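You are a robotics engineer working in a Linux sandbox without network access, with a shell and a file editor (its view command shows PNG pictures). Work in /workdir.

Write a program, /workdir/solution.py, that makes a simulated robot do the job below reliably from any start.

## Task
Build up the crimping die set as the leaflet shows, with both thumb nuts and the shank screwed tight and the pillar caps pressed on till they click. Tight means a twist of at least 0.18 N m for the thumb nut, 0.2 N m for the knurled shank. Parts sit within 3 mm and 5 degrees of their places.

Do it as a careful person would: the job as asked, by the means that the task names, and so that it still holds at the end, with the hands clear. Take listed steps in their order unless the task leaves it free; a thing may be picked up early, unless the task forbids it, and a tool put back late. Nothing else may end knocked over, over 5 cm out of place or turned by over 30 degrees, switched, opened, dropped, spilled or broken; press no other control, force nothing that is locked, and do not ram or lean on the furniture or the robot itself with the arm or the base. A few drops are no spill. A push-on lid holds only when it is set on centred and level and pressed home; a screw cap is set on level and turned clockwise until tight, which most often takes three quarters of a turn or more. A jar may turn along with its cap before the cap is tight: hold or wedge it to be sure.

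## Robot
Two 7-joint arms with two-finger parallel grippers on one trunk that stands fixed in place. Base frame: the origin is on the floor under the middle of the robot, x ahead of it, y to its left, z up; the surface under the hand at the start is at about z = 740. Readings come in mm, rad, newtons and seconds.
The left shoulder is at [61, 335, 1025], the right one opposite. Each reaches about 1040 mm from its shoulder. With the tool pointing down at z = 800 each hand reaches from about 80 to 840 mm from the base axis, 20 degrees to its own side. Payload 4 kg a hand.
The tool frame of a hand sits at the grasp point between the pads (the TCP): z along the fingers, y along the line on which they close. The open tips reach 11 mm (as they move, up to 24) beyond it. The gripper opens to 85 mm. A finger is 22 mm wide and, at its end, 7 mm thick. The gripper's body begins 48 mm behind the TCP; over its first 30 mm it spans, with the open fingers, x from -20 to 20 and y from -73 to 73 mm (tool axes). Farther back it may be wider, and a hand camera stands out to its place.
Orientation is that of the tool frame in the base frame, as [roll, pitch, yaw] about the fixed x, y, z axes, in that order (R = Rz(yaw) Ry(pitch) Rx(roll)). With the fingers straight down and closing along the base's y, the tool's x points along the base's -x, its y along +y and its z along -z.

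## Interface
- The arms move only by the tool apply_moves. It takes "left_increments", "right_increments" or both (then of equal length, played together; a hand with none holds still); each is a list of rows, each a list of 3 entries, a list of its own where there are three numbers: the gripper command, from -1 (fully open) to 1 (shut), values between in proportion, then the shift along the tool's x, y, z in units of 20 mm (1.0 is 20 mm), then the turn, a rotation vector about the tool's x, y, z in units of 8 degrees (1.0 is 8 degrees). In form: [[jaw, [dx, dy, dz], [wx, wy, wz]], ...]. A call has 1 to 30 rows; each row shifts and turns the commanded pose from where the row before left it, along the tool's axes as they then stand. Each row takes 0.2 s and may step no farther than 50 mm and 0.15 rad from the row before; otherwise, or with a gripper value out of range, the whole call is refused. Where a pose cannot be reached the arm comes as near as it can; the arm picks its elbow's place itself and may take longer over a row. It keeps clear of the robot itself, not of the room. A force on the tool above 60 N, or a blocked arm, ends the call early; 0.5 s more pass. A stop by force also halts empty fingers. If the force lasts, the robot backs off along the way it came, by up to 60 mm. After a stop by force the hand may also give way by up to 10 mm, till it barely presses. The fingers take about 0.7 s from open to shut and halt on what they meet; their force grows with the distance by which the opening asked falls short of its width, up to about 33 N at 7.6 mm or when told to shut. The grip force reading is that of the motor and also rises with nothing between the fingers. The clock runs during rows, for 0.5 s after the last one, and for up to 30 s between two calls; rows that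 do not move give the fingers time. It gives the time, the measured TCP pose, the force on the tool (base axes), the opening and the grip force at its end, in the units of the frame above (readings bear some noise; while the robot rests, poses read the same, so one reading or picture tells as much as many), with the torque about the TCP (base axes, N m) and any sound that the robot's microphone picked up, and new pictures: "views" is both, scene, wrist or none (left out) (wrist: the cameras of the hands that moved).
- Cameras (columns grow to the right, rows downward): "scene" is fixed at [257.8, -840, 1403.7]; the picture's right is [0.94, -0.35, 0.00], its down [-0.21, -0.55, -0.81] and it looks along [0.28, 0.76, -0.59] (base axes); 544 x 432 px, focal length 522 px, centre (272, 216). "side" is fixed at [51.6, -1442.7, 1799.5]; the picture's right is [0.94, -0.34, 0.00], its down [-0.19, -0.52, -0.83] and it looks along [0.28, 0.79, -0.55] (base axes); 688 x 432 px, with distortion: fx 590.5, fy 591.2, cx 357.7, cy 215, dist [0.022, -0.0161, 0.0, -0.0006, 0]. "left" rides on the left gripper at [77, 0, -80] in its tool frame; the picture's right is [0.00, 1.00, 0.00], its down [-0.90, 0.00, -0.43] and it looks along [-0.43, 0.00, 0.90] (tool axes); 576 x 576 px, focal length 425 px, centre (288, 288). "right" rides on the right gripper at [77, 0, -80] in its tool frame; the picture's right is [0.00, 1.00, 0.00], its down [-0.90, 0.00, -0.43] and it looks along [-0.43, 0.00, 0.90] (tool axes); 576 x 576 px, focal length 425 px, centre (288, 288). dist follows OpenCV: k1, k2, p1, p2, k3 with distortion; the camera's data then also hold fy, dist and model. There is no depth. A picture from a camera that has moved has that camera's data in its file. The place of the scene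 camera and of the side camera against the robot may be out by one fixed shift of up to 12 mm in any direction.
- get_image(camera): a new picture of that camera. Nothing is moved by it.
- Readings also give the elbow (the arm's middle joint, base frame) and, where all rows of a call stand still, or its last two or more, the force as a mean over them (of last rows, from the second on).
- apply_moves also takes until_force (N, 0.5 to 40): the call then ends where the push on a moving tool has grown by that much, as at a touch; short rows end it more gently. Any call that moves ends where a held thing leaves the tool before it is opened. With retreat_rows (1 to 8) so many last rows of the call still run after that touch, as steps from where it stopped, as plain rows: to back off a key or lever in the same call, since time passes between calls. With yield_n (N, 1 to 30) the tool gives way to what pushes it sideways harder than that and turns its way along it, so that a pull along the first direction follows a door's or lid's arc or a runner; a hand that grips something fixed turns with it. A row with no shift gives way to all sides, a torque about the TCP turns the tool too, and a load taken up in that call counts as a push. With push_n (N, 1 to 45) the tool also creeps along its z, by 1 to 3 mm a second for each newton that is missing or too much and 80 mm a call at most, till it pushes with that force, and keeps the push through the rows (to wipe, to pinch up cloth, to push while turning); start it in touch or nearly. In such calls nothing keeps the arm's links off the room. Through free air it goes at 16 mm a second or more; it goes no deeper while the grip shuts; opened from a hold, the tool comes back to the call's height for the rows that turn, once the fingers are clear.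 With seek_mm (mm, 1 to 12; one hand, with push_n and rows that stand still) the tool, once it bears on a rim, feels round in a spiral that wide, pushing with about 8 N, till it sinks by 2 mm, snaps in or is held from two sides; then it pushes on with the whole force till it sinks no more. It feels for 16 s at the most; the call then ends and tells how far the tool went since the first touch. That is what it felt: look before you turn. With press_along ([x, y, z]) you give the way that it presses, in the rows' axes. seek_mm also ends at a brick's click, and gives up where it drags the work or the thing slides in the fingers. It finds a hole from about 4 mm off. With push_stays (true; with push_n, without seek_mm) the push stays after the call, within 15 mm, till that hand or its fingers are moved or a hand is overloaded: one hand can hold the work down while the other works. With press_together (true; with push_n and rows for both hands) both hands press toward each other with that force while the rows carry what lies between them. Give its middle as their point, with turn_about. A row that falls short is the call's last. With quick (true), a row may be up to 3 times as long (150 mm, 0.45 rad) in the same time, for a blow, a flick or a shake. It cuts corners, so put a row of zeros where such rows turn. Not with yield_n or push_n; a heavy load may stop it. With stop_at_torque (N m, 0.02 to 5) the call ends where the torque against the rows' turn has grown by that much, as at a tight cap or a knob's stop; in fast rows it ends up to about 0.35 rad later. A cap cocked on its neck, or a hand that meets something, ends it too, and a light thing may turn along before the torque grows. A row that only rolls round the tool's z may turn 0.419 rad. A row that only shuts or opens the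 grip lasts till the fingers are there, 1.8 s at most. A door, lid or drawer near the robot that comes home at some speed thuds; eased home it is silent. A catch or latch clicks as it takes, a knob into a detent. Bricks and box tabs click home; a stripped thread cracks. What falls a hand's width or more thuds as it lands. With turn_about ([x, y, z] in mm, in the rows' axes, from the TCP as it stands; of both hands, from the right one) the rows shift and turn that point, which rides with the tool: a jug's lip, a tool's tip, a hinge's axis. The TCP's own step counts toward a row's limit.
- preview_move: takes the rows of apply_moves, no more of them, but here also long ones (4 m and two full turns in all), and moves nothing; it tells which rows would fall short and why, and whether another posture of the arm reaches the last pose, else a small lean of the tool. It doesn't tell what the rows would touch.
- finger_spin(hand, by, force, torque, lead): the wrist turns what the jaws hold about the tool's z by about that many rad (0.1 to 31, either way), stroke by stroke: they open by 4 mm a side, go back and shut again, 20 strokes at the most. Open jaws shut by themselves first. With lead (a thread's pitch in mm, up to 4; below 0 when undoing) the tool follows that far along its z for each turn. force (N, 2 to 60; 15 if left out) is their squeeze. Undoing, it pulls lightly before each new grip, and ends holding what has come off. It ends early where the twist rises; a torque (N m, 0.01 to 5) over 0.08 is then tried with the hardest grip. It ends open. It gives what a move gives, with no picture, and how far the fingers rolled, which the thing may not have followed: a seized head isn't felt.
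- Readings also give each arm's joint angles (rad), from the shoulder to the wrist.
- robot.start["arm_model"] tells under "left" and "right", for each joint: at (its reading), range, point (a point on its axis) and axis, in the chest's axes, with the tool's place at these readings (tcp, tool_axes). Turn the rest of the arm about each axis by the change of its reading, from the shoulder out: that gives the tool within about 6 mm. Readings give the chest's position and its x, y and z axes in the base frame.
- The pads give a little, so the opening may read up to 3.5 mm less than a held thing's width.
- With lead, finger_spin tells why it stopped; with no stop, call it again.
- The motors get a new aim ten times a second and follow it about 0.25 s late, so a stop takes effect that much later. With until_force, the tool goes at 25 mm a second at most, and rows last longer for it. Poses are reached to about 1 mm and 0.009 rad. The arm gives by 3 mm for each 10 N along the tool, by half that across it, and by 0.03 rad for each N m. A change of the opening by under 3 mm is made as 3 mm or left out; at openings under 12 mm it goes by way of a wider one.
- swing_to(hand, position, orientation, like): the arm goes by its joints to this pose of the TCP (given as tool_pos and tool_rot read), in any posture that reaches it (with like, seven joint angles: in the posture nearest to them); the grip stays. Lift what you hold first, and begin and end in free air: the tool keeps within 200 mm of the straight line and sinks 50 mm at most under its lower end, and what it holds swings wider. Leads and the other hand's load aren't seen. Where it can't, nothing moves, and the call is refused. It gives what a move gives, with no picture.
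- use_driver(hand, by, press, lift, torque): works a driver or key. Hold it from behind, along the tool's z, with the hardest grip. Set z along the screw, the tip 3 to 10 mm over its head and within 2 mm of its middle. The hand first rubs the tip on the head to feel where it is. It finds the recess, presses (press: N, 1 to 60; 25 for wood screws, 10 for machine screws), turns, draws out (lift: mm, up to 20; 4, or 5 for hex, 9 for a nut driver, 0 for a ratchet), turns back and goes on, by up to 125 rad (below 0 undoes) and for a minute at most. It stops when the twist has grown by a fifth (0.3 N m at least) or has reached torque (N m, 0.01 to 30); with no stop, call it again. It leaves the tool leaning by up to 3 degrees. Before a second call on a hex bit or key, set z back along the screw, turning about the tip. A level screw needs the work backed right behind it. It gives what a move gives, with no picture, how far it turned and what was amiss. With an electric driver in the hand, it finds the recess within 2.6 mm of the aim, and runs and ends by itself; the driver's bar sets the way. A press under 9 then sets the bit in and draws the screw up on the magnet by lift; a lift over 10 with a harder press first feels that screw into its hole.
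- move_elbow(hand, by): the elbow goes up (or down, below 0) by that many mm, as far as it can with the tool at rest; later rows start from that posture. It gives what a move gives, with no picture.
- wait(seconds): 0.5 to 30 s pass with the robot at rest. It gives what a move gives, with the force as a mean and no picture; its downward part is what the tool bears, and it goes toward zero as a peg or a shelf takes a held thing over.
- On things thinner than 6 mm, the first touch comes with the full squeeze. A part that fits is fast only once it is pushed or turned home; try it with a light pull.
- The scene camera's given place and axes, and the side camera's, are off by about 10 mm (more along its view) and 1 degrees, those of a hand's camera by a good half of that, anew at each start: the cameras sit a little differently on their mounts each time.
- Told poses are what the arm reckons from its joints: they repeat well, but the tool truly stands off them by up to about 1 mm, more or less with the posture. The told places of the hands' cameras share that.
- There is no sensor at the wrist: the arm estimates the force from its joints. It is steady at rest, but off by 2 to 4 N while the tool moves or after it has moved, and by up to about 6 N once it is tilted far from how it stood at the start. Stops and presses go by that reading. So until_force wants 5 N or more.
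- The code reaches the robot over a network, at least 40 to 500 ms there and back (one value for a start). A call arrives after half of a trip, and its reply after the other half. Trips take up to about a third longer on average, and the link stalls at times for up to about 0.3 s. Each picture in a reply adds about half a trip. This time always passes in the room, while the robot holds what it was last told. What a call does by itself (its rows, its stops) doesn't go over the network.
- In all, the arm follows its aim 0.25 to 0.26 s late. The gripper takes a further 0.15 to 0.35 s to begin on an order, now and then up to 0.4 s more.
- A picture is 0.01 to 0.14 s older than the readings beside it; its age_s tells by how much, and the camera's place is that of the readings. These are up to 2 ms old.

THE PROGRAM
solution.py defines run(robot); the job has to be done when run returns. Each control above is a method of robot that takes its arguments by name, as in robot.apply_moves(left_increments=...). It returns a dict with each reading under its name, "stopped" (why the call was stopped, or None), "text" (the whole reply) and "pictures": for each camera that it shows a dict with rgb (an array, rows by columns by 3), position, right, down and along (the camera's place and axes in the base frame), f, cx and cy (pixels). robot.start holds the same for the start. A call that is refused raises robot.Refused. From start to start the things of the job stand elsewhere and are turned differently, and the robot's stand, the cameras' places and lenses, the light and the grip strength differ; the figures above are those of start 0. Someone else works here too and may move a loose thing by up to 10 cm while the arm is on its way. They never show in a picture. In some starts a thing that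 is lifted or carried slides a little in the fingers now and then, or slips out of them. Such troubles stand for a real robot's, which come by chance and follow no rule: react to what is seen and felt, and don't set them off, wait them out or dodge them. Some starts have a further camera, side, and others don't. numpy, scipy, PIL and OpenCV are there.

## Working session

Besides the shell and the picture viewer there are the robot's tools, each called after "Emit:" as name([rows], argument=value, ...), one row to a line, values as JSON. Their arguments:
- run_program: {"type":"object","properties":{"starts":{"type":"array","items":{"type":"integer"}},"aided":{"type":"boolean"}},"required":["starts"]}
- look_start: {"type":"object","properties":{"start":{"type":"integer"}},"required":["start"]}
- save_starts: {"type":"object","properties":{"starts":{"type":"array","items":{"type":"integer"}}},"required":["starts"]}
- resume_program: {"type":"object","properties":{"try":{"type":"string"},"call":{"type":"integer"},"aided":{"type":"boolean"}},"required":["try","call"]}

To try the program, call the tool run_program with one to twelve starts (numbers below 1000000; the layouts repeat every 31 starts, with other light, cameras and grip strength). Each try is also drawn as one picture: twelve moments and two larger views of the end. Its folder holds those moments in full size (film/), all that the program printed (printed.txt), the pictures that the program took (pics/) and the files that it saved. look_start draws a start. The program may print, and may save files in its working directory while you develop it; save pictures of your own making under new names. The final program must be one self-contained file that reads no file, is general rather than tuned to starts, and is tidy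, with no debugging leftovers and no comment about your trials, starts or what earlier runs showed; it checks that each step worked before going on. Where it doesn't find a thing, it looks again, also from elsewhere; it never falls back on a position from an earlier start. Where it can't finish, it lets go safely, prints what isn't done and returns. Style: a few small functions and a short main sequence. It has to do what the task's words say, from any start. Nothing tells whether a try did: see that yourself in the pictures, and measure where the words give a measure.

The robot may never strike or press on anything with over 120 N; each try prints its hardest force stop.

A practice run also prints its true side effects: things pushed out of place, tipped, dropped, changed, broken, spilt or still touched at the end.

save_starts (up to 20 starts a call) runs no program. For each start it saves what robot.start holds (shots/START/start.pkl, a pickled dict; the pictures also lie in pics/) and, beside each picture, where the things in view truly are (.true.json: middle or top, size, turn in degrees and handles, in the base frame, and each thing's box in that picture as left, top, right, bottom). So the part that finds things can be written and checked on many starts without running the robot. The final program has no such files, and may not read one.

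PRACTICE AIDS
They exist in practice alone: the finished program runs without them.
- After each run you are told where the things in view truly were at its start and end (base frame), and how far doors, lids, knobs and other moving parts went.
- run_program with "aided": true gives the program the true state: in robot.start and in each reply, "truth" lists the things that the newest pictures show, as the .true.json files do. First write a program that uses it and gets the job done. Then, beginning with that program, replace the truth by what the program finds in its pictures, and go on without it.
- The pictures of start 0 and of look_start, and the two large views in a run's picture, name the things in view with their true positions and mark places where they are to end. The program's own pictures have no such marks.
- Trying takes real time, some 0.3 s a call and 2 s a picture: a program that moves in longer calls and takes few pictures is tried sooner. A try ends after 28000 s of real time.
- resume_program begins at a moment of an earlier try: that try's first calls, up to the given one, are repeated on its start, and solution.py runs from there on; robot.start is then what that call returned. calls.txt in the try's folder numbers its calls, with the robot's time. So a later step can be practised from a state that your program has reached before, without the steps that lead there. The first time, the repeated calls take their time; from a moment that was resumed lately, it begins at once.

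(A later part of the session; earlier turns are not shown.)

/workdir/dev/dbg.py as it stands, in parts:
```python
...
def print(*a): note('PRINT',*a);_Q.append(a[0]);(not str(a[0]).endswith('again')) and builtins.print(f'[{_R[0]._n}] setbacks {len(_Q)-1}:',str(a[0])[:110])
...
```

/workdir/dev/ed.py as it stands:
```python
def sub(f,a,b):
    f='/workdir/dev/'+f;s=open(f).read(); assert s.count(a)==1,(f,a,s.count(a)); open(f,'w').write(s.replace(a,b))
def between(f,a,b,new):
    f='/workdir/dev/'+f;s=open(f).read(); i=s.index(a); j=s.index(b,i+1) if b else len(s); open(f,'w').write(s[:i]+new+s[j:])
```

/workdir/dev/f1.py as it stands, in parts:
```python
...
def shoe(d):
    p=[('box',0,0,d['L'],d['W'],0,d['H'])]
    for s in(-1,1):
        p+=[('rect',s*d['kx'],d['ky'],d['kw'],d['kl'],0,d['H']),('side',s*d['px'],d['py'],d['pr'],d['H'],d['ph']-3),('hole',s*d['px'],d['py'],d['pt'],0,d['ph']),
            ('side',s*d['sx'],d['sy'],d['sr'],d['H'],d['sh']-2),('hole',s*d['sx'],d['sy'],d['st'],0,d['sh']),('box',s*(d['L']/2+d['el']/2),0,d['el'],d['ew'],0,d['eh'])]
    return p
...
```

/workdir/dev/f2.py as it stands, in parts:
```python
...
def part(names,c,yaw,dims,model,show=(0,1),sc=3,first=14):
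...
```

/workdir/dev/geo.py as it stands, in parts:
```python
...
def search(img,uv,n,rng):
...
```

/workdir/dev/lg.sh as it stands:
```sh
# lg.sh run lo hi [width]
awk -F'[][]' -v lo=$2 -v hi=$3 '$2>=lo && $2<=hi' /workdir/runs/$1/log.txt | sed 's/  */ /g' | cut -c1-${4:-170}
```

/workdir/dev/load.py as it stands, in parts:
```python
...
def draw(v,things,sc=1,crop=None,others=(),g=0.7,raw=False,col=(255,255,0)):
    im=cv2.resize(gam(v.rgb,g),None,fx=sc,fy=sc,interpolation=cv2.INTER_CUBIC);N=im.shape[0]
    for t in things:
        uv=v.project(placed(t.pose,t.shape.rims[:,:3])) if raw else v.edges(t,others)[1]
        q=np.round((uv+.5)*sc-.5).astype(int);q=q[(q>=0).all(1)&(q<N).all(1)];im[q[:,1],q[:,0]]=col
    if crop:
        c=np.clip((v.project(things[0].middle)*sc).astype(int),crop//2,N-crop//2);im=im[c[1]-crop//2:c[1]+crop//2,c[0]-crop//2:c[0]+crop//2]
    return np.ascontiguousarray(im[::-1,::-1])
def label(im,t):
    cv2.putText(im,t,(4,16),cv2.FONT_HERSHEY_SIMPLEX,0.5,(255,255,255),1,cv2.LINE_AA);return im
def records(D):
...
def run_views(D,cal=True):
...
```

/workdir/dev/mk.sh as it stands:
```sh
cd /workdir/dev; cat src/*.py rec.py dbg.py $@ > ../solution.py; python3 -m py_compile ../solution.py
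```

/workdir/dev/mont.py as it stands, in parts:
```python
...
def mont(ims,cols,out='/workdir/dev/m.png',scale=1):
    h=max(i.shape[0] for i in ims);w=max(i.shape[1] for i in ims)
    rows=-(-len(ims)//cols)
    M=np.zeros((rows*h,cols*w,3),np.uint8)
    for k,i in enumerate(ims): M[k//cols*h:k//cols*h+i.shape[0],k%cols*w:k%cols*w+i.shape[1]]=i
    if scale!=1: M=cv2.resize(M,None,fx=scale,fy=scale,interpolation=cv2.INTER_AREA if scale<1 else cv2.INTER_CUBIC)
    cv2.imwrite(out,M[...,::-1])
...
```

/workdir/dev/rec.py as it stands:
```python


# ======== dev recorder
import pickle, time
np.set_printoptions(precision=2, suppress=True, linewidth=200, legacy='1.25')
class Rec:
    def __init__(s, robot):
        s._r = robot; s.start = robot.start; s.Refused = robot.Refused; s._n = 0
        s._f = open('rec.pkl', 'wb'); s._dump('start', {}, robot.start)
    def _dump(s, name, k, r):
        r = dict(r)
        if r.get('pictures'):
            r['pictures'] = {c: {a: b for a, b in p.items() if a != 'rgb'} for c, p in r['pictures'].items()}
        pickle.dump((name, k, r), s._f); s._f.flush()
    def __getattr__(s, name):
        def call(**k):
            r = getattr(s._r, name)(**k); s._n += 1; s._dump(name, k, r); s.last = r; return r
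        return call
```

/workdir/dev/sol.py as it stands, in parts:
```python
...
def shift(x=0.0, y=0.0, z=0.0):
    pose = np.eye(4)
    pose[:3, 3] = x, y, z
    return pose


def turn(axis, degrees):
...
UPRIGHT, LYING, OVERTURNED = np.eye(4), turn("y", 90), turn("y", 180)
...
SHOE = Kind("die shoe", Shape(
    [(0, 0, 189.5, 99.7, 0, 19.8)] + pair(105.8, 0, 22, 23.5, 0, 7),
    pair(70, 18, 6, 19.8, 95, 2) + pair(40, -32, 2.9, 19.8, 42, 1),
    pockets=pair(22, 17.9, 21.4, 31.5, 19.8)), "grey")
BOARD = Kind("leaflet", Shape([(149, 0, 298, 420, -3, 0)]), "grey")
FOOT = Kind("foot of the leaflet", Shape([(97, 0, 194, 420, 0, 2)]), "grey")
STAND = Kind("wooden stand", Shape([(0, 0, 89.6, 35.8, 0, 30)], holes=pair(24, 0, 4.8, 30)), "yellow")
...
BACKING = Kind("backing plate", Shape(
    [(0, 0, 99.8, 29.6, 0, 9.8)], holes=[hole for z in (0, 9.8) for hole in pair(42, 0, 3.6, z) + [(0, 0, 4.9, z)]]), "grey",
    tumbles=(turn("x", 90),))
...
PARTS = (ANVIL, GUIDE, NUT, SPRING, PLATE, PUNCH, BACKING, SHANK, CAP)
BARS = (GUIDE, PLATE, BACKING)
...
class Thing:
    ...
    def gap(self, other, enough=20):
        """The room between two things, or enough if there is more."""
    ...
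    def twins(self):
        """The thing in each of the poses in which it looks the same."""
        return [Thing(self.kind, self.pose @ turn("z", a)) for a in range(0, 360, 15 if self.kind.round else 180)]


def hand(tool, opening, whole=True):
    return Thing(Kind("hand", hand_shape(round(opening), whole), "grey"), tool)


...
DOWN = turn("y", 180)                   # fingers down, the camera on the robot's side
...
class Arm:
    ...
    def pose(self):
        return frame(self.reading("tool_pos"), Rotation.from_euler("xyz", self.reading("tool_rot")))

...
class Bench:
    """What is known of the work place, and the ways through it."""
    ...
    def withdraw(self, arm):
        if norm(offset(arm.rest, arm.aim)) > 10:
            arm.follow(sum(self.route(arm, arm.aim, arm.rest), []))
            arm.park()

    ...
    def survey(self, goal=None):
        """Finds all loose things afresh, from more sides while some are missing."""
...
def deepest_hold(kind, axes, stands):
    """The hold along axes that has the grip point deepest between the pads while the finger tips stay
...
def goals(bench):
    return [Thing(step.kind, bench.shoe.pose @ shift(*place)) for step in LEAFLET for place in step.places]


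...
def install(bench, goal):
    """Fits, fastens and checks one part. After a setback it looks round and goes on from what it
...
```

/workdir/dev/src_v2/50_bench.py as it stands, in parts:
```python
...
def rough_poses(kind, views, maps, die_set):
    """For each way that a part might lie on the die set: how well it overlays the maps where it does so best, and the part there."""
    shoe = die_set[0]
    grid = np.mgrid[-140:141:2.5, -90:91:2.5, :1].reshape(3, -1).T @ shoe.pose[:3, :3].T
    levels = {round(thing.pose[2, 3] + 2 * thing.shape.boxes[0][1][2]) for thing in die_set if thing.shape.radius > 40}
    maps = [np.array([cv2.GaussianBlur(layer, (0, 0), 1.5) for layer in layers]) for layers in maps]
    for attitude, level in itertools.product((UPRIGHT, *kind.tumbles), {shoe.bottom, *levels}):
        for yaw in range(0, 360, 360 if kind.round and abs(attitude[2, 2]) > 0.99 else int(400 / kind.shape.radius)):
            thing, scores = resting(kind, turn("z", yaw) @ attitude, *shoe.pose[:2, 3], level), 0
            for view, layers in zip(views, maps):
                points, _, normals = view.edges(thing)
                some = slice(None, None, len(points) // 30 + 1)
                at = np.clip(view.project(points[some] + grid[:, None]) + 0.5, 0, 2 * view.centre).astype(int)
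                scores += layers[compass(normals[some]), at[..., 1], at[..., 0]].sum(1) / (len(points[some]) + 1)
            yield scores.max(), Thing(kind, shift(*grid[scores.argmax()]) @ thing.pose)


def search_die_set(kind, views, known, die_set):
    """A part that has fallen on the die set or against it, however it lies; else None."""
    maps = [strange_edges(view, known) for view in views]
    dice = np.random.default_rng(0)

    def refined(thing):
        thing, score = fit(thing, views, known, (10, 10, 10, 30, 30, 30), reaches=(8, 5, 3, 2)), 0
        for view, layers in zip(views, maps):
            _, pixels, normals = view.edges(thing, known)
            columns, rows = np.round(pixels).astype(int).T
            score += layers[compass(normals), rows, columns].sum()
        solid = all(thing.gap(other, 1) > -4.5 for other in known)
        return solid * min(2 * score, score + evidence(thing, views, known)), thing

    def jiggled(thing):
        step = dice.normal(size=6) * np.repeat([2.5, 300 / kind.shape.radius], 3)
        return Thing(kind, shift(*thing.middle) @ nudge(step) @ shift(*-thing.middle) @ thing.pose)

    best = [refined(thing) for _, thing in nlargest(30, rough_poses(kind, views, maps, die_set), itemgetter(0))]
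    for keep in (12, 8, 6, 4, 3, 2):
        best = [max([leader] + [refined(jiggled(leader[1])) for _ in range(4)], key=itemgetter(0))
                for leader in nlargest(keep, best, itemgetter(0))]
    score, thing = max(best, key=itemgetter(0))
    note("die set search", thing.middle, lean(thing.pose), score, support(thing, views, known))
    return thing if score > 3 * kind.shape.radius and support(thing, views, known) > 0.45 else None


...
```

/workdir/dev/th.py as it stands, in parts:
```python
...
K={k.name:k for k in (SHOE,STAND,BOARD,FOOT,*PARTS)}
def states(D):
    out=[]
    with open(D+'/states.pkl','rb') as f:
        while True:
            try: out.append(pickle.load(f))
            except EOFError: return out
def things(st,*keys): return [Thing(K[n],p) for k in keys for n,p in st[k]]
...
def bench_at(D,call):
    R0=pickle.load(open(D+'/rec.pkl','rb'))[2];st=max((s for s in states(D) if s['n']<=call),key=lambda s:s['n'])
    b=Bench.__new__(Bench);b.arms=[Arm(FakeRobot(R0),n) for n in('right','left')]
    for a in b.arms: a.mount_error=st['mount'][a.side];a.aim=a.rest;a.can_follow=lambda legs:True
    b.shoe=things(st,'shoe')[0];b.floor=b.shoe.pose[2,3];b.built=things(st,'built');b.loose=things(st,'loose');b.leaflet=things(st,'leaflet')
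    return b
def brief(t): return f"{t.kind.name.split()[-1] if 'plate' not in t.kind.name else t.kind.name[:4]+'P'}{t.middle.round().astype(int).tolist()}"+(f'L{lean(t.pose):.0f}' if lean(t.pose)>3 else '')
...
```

View /workdir/dev/m.png

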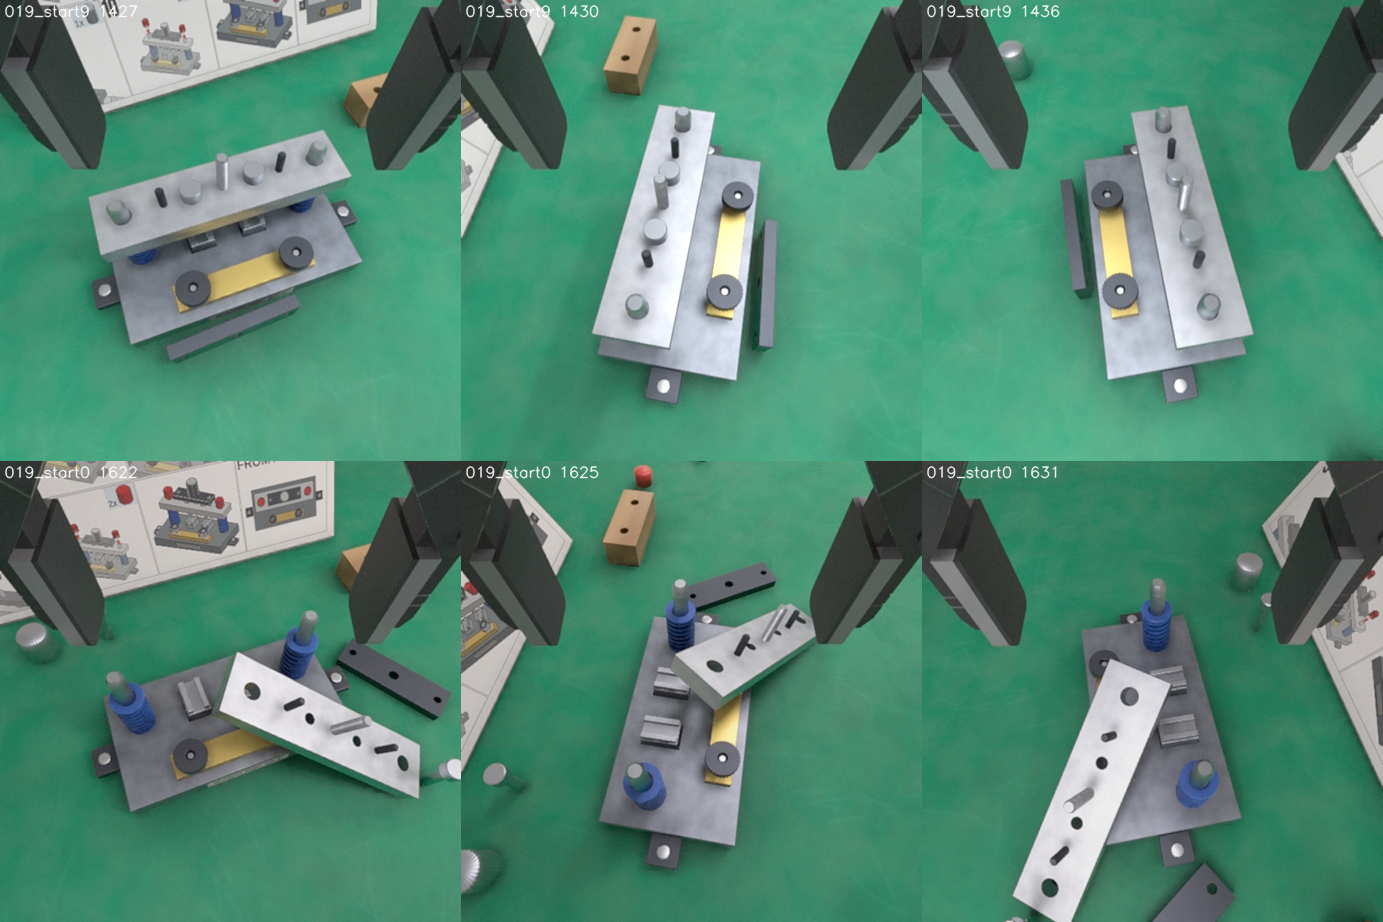

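```bash
cd /workdir/dev && export OMP_NUM_THREADS=1; cat ts.py; python3 - <<'E'
from th import *
D='../runs/019_start9';b=bench_at(D,5000);part=[t for t in b.loose if t.kind is BACKING][0]
for tw in part.twins():
  if tw.pose[2,1]<0: continue
  for spin in (0,180):
    for mid in (0,-28,28):
      for side in (0,-6,6):
        row=[]
        for tilt in (-30,-10,0,10,30):
            axes=shift(mid)@turn('x',-90)@turn('z',spin)@DOWN@turn('y',tilt)@turn('x',side)
            for sunk in (0,):
                hold=deepest_hold(BACKING,axes,[(tw.pose,sunk)]);tool=tw.pose@hold
                g=sorted((round(hand(tool,17).gap(o),1),o.kind.name.split()[-1]) for o in b.things(but=part))[:2]
                row.append(' '.join(f'{n}{x}' for x,n in g))
        print(spin,mid,side,' | '.join(row))
E
```

```text
from load import *
for D in sorted(glob.glob('../runs/'+sys.argv[1])):
    R=records(D);last={};t=0
    for i,(n,k,r) in enumerate(R):
        for s in('left','right'):
            if n=='apply_moves' and s+'_increments' in k and 'left the tool' in (r['stopped'] or '') and r.get('heard')!='snap':
                a=np.array(last[s]);print(D[8:],i,s,'from',a.round(),'by',(r[s+'_tool_pos']-a).round(),f"dt {r['clock']-t:.1f}",r['stopped'][11:17],'of',len(k[s+'_increments']),'w',lw[s],'->',r[s+'_width'],r.get('heard',''))
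        if 'clock' in r: t=r['clock'];last={s:r[s+'_tool_pos'] for s in('left','right')};lw={s:r[s+'_width'] for s in('left','right')}
0 0 0 plate-6.5 shoe-2.7 | shoe-2.8 guide-1.3 | shoe-2.1 guide-1.3 | shoe-2.4 guide-1.3 | plate-6.9 nut-3.0
0 0 -6 punch-8.7 plate-8.0 | plate-5.7 punch-5.4 | punch-5.5 plate-5.0 | punch-5.2 plate-4.6 | plate-9.1 nut-4.8
0 0 6 shoe-3.4 plate-1.8 | shoe-2.0 guide-1.4 | guide-1.4 shoe-0.7 | shoe-2.1 guide-1.4 | shoe-3.1 guide-1.4
0 -28 0 plate-6.5 shoe-3.8 | shoe-3.7 guide-2.4 | guide-2.4 shoe-2.1 | shoe-3.3 guide-2.4 | plate-6.9 shoe-3.5
0 -28 -6 plate-7.4 punch-5.9 | punch-7.4 plate-6.5 | plate-6.1 punch-5.9 | plate-5.6 punch-5.3 | plate-8.7 punch-6.0
0 -28 6 shoe-4.5 guide-2.4 | guide-2.5 shoe-2.4 | guide-2.5 shoe-0.8 | guide-2.5 shoe-2.2 | shoe-4.0 guide-2.4
0 28 0 plate-6.5 nut-3.0 | nut-2.9 shoe-1.7 | nut-2.8 shoe-1.8 | nut-2.3 shoe-1.5 | shoe-1.5 nut-0.8
0 28 -6 plate-9.1 punch-6.2 | punch-5.1 plate-4.6 | nut-4.4 plate-4.1 | nut-3.5 plate-3.5 | plate-7.4 shoe-2.4
0 28 6 shoe-2.4 nut-1.7 | shoe-2.0 nut-1.7 | nut-1.6 shoe-0.6 | shoe-1.7 nut-1.4 | shoe-2.1 nut-0.4
180 0 0 plate-6.9 nut-3.0 | shoe-2.4 guide-1.3 | shoe-2.1 guide-1.3 | shoe-2.8 guide-1.3 | plate-6.5 shoe-2.7
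180 0 -6 shoe-3.0 guide-1.4 | shoe-2.0 guide-1.4 | guide-1.4 shoe-0.7 | shoe-2.2 guide-1.4 | shoe-3.4 plate-1.8
180 0 6 plate-9.1 nut-4.8 | punch-5.2 plate-4.6 | punch-5.5 plate-5.0 | plate-5.7 punch-5.4 | punch-8.7 plate-8.0
180 -28 0 plate-6.9 shoe-3.5 | shoe-3.2 guide-2.4 | guide-2.4 shoe-2.1 | shoe-3.4 guide-2.4 | plate-6.5 shoe-3.8
180 -28 -6 shoe-4.1 guide-2.4 | guide-2.5 shoe-2.0 | guide-2.5 shoe-0.8 | guide-2.5 shoe-2.2 | shoe-3.8 guide-2.4
180 -28 6 plate-8.7 punch-6.0 | plate-5.6 punch-5.3 | plate-6.1 punch-5.9 | punch-7.4 plate-6.5 | plate-7.4 punch-5.9
180 28 0 shoe-1.4 nut-0.8 | nut-2.3 shoe-1.5 | nut-2.8 shoe-1.7 | nut-2.9 shoe-1.7 | plate-6.5 nut-3.0
180 28 -6 shoe-2.0 nut-0.4 | shoe-1.8 nut-1.4 | nut-1.6 shoe-0.6 | shoe-1.8 nut-1.7 | shoe-2.3 nut-1.7
180 28 6 plate-7.4 shoe-2.4 | nut-3.5 plate-3.5 | nut-4.4 plate-4.1 | punch-5.1 plate-4.6 | plate-9.1 punch-6.2
```

```bash
cd /workdir/dev && export OMP_NUM_THREADS=1; python3 - <<'E'
from ed import *
B='src/50_bench.py'
sub(B,'''    for attitude, level in itertools.product((UPRIGHT, *kind.tumbles), {shoe.bottom, *levels}):
''','''    leaning = [turn("y", 12), turn("y", 25), turn("y", 40), turn("x", 30), turn("x", 60)] if kind in BARS else []
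    for attitude, level in itertools.product((UPRIGHT, *kind.tumbles, *leaning), {shoe.bottom, *levels}):
''')
sub(B,'np.mgrid[-140:141:2.5, -90:91:2.5, :1]','np.mgrid[-150:151:2.5, -110:111:2.5, :1]')
E
cat > t8.py <<'E'
from th import *
import re
sol.note=lambda *a:print('   ',*a)
def job(x):
    D,c,name,old=x;b=bench_at(D,c);V=[v for v in run_views(D) if c-16<v.call<=c][-4:]
    t=time.process_time();r=search_die_set(K[name],V,b.things(),[b.shoe,*b.built]);print(D[8:],c,name,old,'->',r and brief(r),round(time.process_time()-t),'s',flush=True)
J=[]
for D in sorted(glob.glob('../runs/'+sys.argv[1])):
    seen=set()
    for l in open(D+'/log.txt'):
        if 'FALLEN' in l: name=l.split('FALLEN')[1].strip()
        if 'die set search' in l and name not in seen and re.search(sys.argv[2],name): seen.add(name);J.append((D,int(l[1:l.index(']')]),name,l.split('search')[1].strip()))
from multiprocessing import Pool
Pool(2).map(job,J,1)
E
python3 t8.py '019*' 'plate|guide'
```

```text
    die set search [601.64   6.48 761.55] 17.55958184079515 1174.1441468938783 0.8637225251446012
019_start0 739 brass strip guide [601.64   6.48 761.56] 17.56 1174.22 0.86 -> guide[602, 6, 762]L18 73 s
    die set search [629.14  76.83 769.62] 90.61474718974836 1129.7201530813754 0.8593513019820017
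019_start13 308 brass strip guide [629.15  76.84 769.62] 89.35 1129.89 0.86 -> guide[629, 77, 770]L91 68 s
    die set search [ 561.41 -165.45  799.24] 25.9530575374453 2134.175623948048 0.8390633990879856
019_start0 1631 punch plate [ 539.41 -196.53  790.33] 4.09 122.68 0.29 -> puncP[561, -165, 799]L26 227 s
    die set search [574.39  56.98 789.73] 0.5205467359709554 979.7030066041237 0.8535618513521696
019_start21 1360 backing plate [574.43  56.97 789.39] 0.11 935.14655 0.89 -> backP[574, 57, 790] 136 s
    die set search [551.27 -30.1  754.58] 96.68959443022784 796.9529827067106 0.6029769097154783
019_start9 1052 backing plate [551.27 -30.1  754.58] 96.69 796.95 0.6 -> backP[551, -30, 755]L97 135 s
```

```bash
cd /workdir/dev && cat > rs.py <<'E'
# rs.py N run:call ... : dev build that resumes from saved bench states and installs N more parts
from th import *
import subprocess
S={}
for x in sys.argv[2:]:
    D,c=x.split(':');D='../runs/'+D;st=max((s for s in states(D) if s['n']<=int(c)),key=lambda s:s['n']);R=records(D)
    clock=[r['clock'] for n,k,r in R[:st['n']+1] if 'clock' in r][-1]
    S[clock]=(st,R[0][2]['arm_model']);print(D,st['n'],R[st['n']][0],clock,len(st['built']))
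open('rs_x.py','w').write(f'''
_S=pickle.loads({pickle.dumps(S)!r})
def run(robot):
    st,model=_S[min(_S,key=lambda c:abs(c-robot.start['clock']))];robot.start['arm_model']=model
    _R[0]=robot=Rec(robot);K={{k.name:k for k in (SHOE,STAND,BOARD,FOOT,*PARTS)}}
    b=Bench.__new__(Bench);b.arms=[Arm(robot,n) for n in('right','left')]
    for a in b.arms: a.mount_error=st['mount'][a.side];a.aim,a.jaws=st['aim'][a.side]
    (b.shoe,),b.built,b.loose,b.leaflet=([Thing(K[n],p) for n,p in st[k]] for k in('shoe','built','loose','leaflet'));b.floor=b.shoe.pose[2,3]
    try:
        if globals().get('SURVEY'): b.survey(goals(b)[len(b.built)])
        for goal in goals(b)[len(b.built):][:{sys.argv[1]}]: install(b,goal)
        print('ok')
    except Setback as e: print('Stopped',e)
    for a in b.arms: b.withdraw(a)
''')
subprocess.run('sh mk.sh rs_x.py',shell=True)
E
for d in 019_start13 019_start16 019_start19 019_start7; do grep -m1 "can be taken" ../runs/$d/log.txt; done
```

```text
[310] PRINT no brass strip guide can be taken where it lies; looking again
[867] PRINT no blue die spring can be taken where it lies; looking again
[883] PRINT no blue die spring can be taken where it lies; looking again
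[278] PRINT no brass strip guide can be taken where it lies; looking again
```

```bash
cd /workdir/dev && python3 rs.py 1 020_start54:209 019_start13:310 019_start16:867 019_start19:883 019_start7:278
```

```text
../runs/020_start54 209 swing_to 433.6 2
../runs/019_start13 310 swing_to 672.0 2
../runs/019_start16 867 swing_to 1751.6 6
../runs/019_start19 883 swing_to 1862.9 5
../runs/019_start7 278 swing_to 527.3 2
```

Emit:
resume_program(try="020_start54", call=209)

```text
start 54: the program ran to its end; ended at 558 s after 59 calls; force stops 0; side effects: none; picture: runs/026_start54/film.png
truly, at the start (base frame, mm): brass strip guide middle [778.0, -2.0, 745.0], turned -84.0 degrees; punch plate middle [726.0, -527.0, 763.0], turned -30.0 degrees; backing plate middle [586.0, -265.0, 745.0], turned -44.0 degrees; grooved anvil middle [653.0, 163.0, 751.0], turned -156.0 degrees; blue die spring middle [755.0, -208.0, 762.0], turned -8.0 degrees; curling punch middle [588.0, -446.0, 763.0], turned 46.0 degrees; grooved anvil middle [481.0, 110.0, 751.0], turned -44.0 degrees; blue die spring middle [628.0, 354.0, 762.0], turned 147.0 degrees; curling punch middle [677.0, -308.0, 763.0], turned -37.0 degrees; thumb nut middle [525.0, -16.0, 747.0], turned -174.0 degrees; red pillar cap middle [722.0, -275.0, 749.0], turned 76.0 degrees; thumb nut middle [746.0, 162.0, 747.0], turned 178.0 degrees; red pillar cap middle [482.0, -93.0, 749.0], turned -173.0 degrees; knurled shank middle [620.0, 250.0, 756.0], turned 60.0 degrees
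truly, at the end (base frame, mm): brass strip guide middle [636.0, -100.0, 765.0], turned -90.0 degrees; punch plate middle [726.0, -527.0, 763.0], turned -30.0 degrees; backing plate middle [586.0, -265.0, 745.0], turned -44.0 degrees; grooved anvil middle [685.0, -122.0, 763.0], turned -90.0 degrees; blue die spring middle [755.0, -208.0, 762.0], turned -8.0 degrees; curling punch middle [588.0, -446.0, 763.0], turned 46.0 degrees; grooved anvil middle [685.0, -78.0, 763.0], turned -90.0 degrees; blue die spring middle [628.0, 354.0, 762.0], turned 147.0 degrees; curling punch middle [677.0, -308.0, 763.0], turned -37.0 degrees; thumb nut middle [525.0, -16.0, 747.0], turned -174.0 degrees; red pillar cap middle [722.0, -275.0, 749.0], turned 76.0 degrees; thumb nut middle [746.0, 162.0, 747.0], turned 178.0 degrees; red pillar cap middle [482.0, -93.0, 749.0], turned -173.0 degrees; knurled shank middle [620.0, 250.0, 756.0], turned 60.0 degrees
[57] setbacks 0: ok
```

Emit:
resume_program(try="019_start13", call=310)

```text
start 13: the program ran to its end; ended at 796 s after 58 calls; force stops 0; side effects: none; picture: runs/027_start13/film.png
truly, at the start (base frame, mm): brass strip guide middle [622.0, 194.0, 745.0], turned 18.0 degrees; punch plate middle [481.0, -95.0, 763.0], turned -129.0 degrees; backing plate middle [644.0, -202.0, 745.0], turned -44.0 degrees; grooved anvil middle [563.0, 262.0, 751.0], turned 135.0 degrees; blue die spring middle [816.0, 350.0, 762.0], turned 66.0 degrees; curling punch middle [752.0, 17.0, 763.0], turned 55.0 degrees; grooved anvil middle [511.0, 36.0, 751.0], turned 4.0 degrees; blue die spring middle [427.0, 380.0, 762.0], turned 79.0 degrees; curling punch middle [609.0, -340.0, 763.0], turned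 -166.0 degrees; thumb nut middle [623.0, 277.0, 747.0], turned 174.0 degrees; red pillar cap middle [832.0, -170.0, 749.0], turned -58.0 degrees; thumb nut middle [737.0, 134.0, 747.0], turned 123.0 degrees; red pillar cap middle [551.0, -255.0, 749.0], turned -91.0 degrees; knurled shank middle [406.0, 153.0, 756.0], turned 131.0 degrees
truly, at the end (base frame, mm): brass strip guide middle [636.0, 0.0, 765.0], turned -90.0 degrees; punch plate middle [481.0, -95.0, 763.0], turned -129.0 degrees; backing plate middle [644.0, -202.0, 745.0], turned -44.0 degrees; grooved anvil middle [686.0, -22.0, 763.0], turned -90.0 degrees; blue die spring middle [816.0, 350.0, 762.0], turned 66.0 degrees; curling punch middle [752.0, 17.0, 763.0], turned 55.0 degrees; grooved anvil middle [685.0, 22.0, 763.0], turned -88.0 degrees; blue die spring middle [427.0, 380.0, 762.0], turned 79.0 degrees; curling punch middle [609.0, -340.0, 763.0], turned -166.0 degrees; thumb nut middle [623.0, 277.0, 747.0], turned 174.0 degrees; red pillar cap middle [832.0, -170.0, 749.0], turned -58.0 degrees; thumb nut middle [737.0, 134.0, 747.0], turned 123.0 degrees; red pillar cap middle [551.0, -255.0, 749.0], turned -91.0 degrees; knurled shank middle [406.0, 153.0, 756.0], turned 131.0 degrees
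[56] setbacks 0: ok
```

```bash
cd /workdir/dev && cat ../runs/026_start54/log.txt ../runs/027_start13/log.txt | sed 's/  */ /g' | cut -c1-140; python3 - <<'E'
from th import *
ims=[]
for D in ('026_start54','027_start13'):
    V=run_views('../runs/'+D)
    print([v.call for v in V])
    for v in (V[2],V[7],V[8]): ims.append(label(draw(v,[],0.9),f'{D} {v.call}'))
mont(ims,3)
E
```

```text
[1] preview no
[2] == MOVE guide[758, -2, 750]L90 -> guide[380, 40, 751]L52 STAGE left tilt 90 twist -70 -51 spare 14 cost 19 cpu 1
[6] sighted [ 1.03 0. -0. ] 0.92 w 23.8 0.1
[11] sighted [ 0.15 -0. -0. ] 0.86 w 9.9 35.3
[14] hold [-0.46 0.04 -0.66 -0. 0.08 -0.01] 0.69 0.98 9.9
[30] close looks [380. 40. 750.94] 4
[33] == MOVE guide[388, 44, 745] -> guide[635, -100, 765] FIT right tilt 0 twist 71 68 spare 14 cost 7 cpu 0
[37] sighted [-0.93 -0.07 -0.12] 0.93 w 34.3 0.0
[42] sighted [ 0.43 -0.18 -0.07] 0.97 w 20.1 34.4
[45] hold [ 0.15 -0.45 -0.03 -0.04 -0.17 -0.06] 0.68 0.89 20.1
[48] hold [ 0.31 -0.17 -0.02 -0.05 -0.22 -0.13] 0.79 0.9 20.1
[50] lowered 0.1 [-0.17 0.4 0.1 -0.11 0. 0.13] [1.5, 0.5, 2.5]
[52] hold [ 0.04 -0.05 -0.4 -0. -0.06 -0.17] 0.89 0.93 20.1
[57] confirm [ 0.41 0.33 -0.78 -0.07 0. 0.14] 0.92
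[57] PRINT ok
[1] == MOVE guide[629, 77, 770]L89 -> guide[380, 0, 751]L52 STAGE left tilt 90 twist 4 12 spare 14 cost 16 cpu 0
[5] sighted [ 0.58 -0. 0. ] 0.91 w 24.1 0.0
[10] sighted [ 0.15 0. -0. ] 0.9 w 10.1 27.3
[13] hold [-0.29 0.04 0.32 0. -0.43 -0.03] 0.85 0.89 10.1
[29] close looks [380. 0. 750.89] 4
[32] == MOVE guide[373, -5, 745] -> guide[635, 0, 765] FIT left tilt 0 twist -13 -60 spare 14 cost 7 cpu 0
[36] sighted [ 0.36 -0.08 -0.05] 0.93 w 34.4 0.0
[41] sighted [ 0.29 0.22 -0.05] 0.93 w 19.9 26.5
[44] hold [ 0.06 -0.14 0.05 0. 0.35 0.04] 0.91 0.94 19.9
[47] hold [-0.02 -0.15 0.18 -0.01 0.69 0.12] 0.87 0.94 19.9
[49] lowered 0.3 [-0.25 0.1 0.3 -0. 0.17 0.26] [-3.1, 2.2, 1.0]
[51] hold [ 0.22 -0.47 -0.05 0. 0.26 0.09] 0.62 0.93 19.9
[56] confirm [-0.19 0.41 -0.22 -0.05 -0.01 -0.09] 0.95
[56] PRINT ok
[6, 11, 14, 21, 24, 27, 30, 37, 42, 45, 48, 52, 57]
[5, 10, 13, 20, 23, 26, 29, 36, 41, 44, 47, 51, 56]
```

View /workdir/dev/m.png

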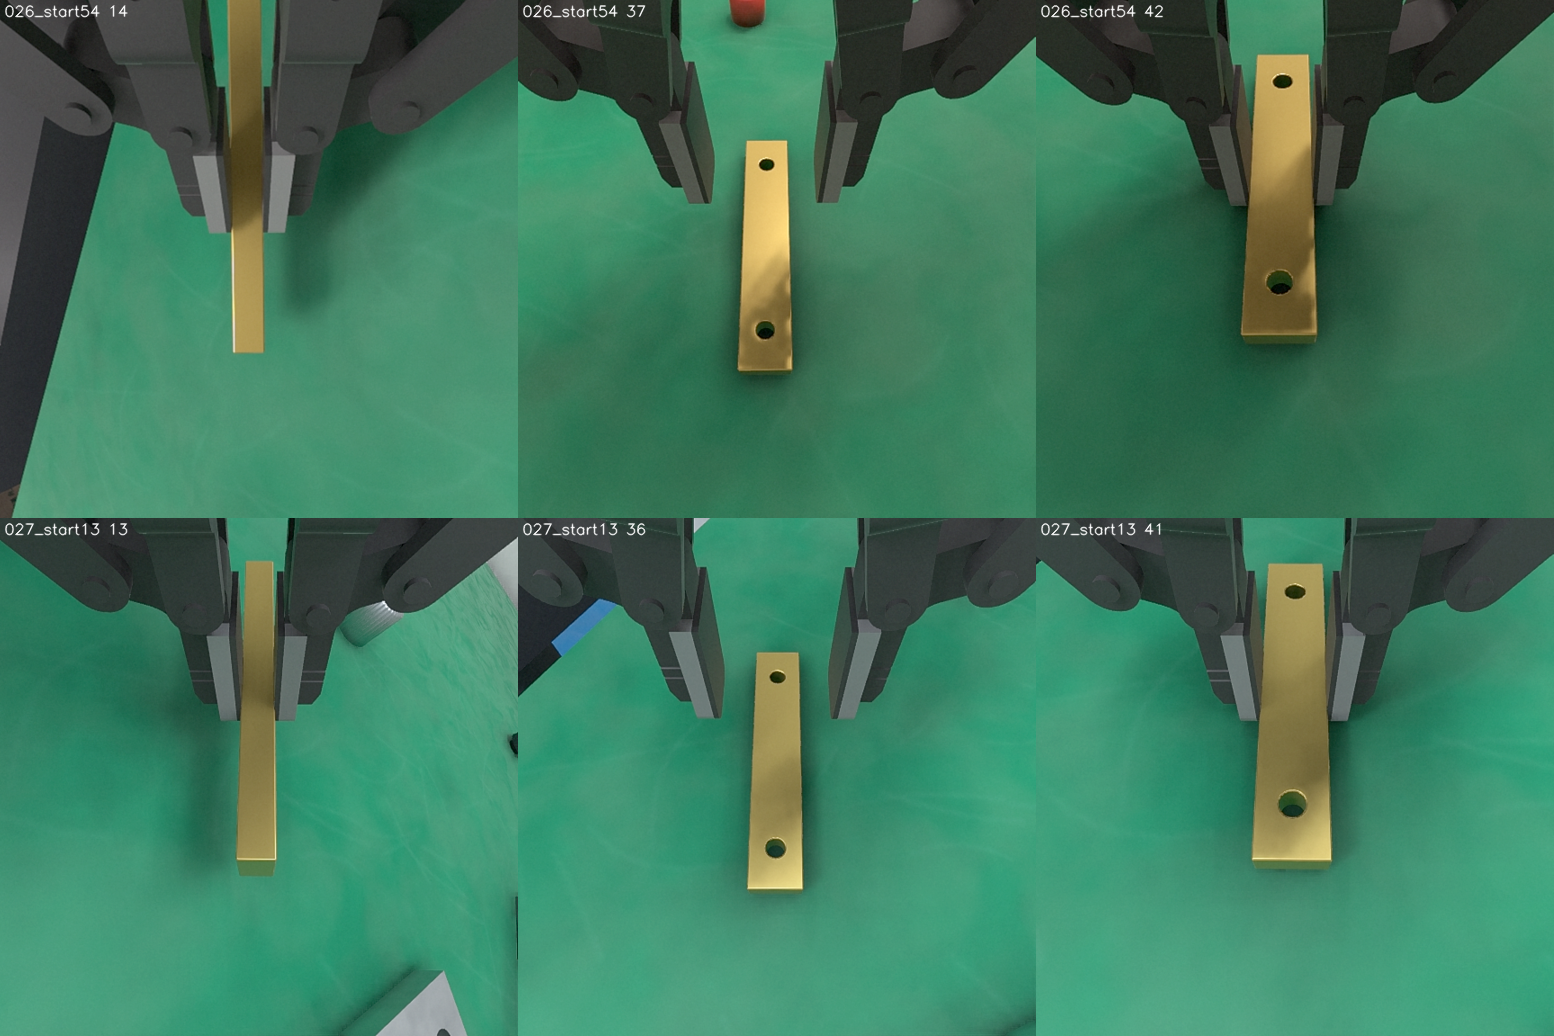

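```bash
cd /workdir/dev && sed -i "s/^        print('ok')/        print('ok',[(t['name'],t['tilt']) for t in robot.last.get('truth',[]) if t.get('tilt')]);builtins.print([(t['name'],t['tilt']) for t in robot.last.get('truth',[]) if t.get('tilt')])/" rs.py && python3 rs.py 1 020_start54:209 019_start13:310 019_start16:867 019_start19:883 019_start7:278 >/dev/null
```

```text
(no output)
```

Emit:
resume_program(try="019_start7", call=278, aided=true)

```text
start 7: the program ran to its end; ended at 622 s after 58 calls; force stops 0; side effects: none; picture: runs/028_start7/film.png
truly, at the start (base frame, mm): brass strip guide middle [706.0, 327.0, 745.0], turned 89.0 degrees; punch plate middle [529.0, -300.0, 763.0], turned 83.0 degrees; backing plate middle [470.0, -117.0, 745.0], turned -167.0 degrees; grooved anvil middle [409.0, 85.0, 751.0], turned -85.0 degrees; blue die spring middle [747.0, 200.0, 762.0], turned -23.0 degrees; curling punch middle [753.0, -258.0, 763.0], turned -149.0 degrees; grooved anvil middle [578.0, 390.0, 751.0], turned -159.0 degrees; blue die spring middle [575.0, 147.0, 762.0], turned -143.0 degrees; curling punch middle [643.0, -192.0, 763.0], turned 25.0 degrees; thumb nut middle [507.0, 20.0, 747.0], turned -44.0 degrees; red pillar cap middle [730.0, -390.0, 749.0], turned 110.0 degrees; thumb nut middle [442.0, 244.0, 747.0], turned 79.0 degrees; red pillar cap middle [436.0, -175.0, 749.0], turned -44.0 degrees; knurled shank middle [431.0, 25.0, 756.0], turned 43.0 degrees
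truly, at the end (base frame, mm): brass strip guide middle [584.0, 0.0, 765.0], turned -90.0 degrees; punch plate middle [529.0, -300.0, 763.0], turned 83.0 degrees; backing plate middle [470.0, -117.0, 745.0], turned -167.0 degrees; grooved anvil middle [635.0, -22.0, 763.0], turned -88.0 degrees; blue die spring middle [747.0, 200.0, 762.0], turned -23.0 degrees; curling punch middle [753.0, -258.0, 763.0], turned -149.0 degrees; grooved anvil middle [635.0, 22.0, 763.0], turned 89.0 degrees; blue die spring middle [565.0, 165.0, 762.0], turned -127.0 degrees; curling punch middle [643.0, -192.0, 763.0], turned 25.0 degrees; thumb nut middle [507.0, 20.0, 747.0], turned -44.0 degrees; red pillar cap middle [730.0, -390.0, 749.0], turned 110.0 degrees; thumb nut middle [442.0, 244.0, 747.0], turned 79.0 degrees; red pillar cap middle [436.0, -175.0, 749.0], turned -44.0 degrees; knurled shank middle [431.0, 25.0, 756.0], turned 43.0 degrees
[56] setbacks 0: ok
[]
```

Emit:
resume_program(try="019_start16", call=867)

```text
start 16: the program ran to its end; ended at 1899 s after 81 calls; force stops 0; side effects: none; picture: runs/029_start16/film.png
truly, at the start (base frame, mm): brass strip guide middle [574.0, 116.0, 745.0], turned 143.0 degrees; punch plate middle [526.0, -172.0, 763.0], turned 2.0 degrees; backing plate middle [902.0, -349.0, 745.0], turned 135.0 degrees; grooved anvil middle [741.0, 223.0, 751.0], turned 138.0 degrees; blue die spring middle [598.0, 399.0, 762.0], turned -25.0 degrees; curling punch middle [827.0, -179.0, 763.0], turned 93.0 degrees; grooved anvil middle [518.0, -101.0, 751.0], turned -176.0 degrees; blue die spring middle [691.0, 103.0, 762.0], turned 87.0 degrees; curling punch middle [690.0, -207.0, 763.0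], turned -88.0 degrees; thumb nut middle [857.0, 317.0, 747.0], turned 110.0 degrees; red pillar cap middle [740.0, -166.0, 749.0], turned 31.0 degrees; thumb nut middle [500.0, -4.0, 747.0], turned -94.0 degrees; red pillar cap middle [567.0, -447.0, 749.0], turned -11.0 degrees; knurled shank middle [617.0, 250.0, 756.0], turned -28.0 degrees
truly, at the end (base frame, mm): brass strip guide middle [636.0, -50.0, 765.0], turned 90.0 degrees; punch plate middle [526.0, -172.0, 763.0], turned 2.0 degrees; backing plate middle [902.0, -349.0, 745.0], turned 135.0 degrees; grooved anvil middle [685.0, -72.0, 763.0], turned 90.0 degrees; blue die spring middle [685.0, 20.0, 782.0], turned -53.0 degrees; curling punch middle [827.0, -179.0, 763.0], turned 93.0 degrees; grooved anvil middle [686.0, -27.0, 763.0], turned 90.0 degrees; blue die spring middle [686.0, -120.0, 782.0], turned -158.0 degrees; curling punch middle [690.0, -207.0, 763.0], turned -88.0 degrees; thumb nut middle [635.0, -90.0, 777.0], turned -3.0 degrees; red pillar cap middle [740.0, -166.0, 749.0], turned 31.0 degrees; thumb nut middle [635.0, -10.0, 777.0], turned -86.0 degrees; red pillar cap middle [567.0, -447.0, 749.0], turned -11.0 degrees; knurled shank middle [617.0, 250.0, 756.0], turned -28.0 degrees
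[79] setbacks 0: ok
[]
```

```bash
cd /workdir/dev && sh mk.sh
```

```text
(no output)
```

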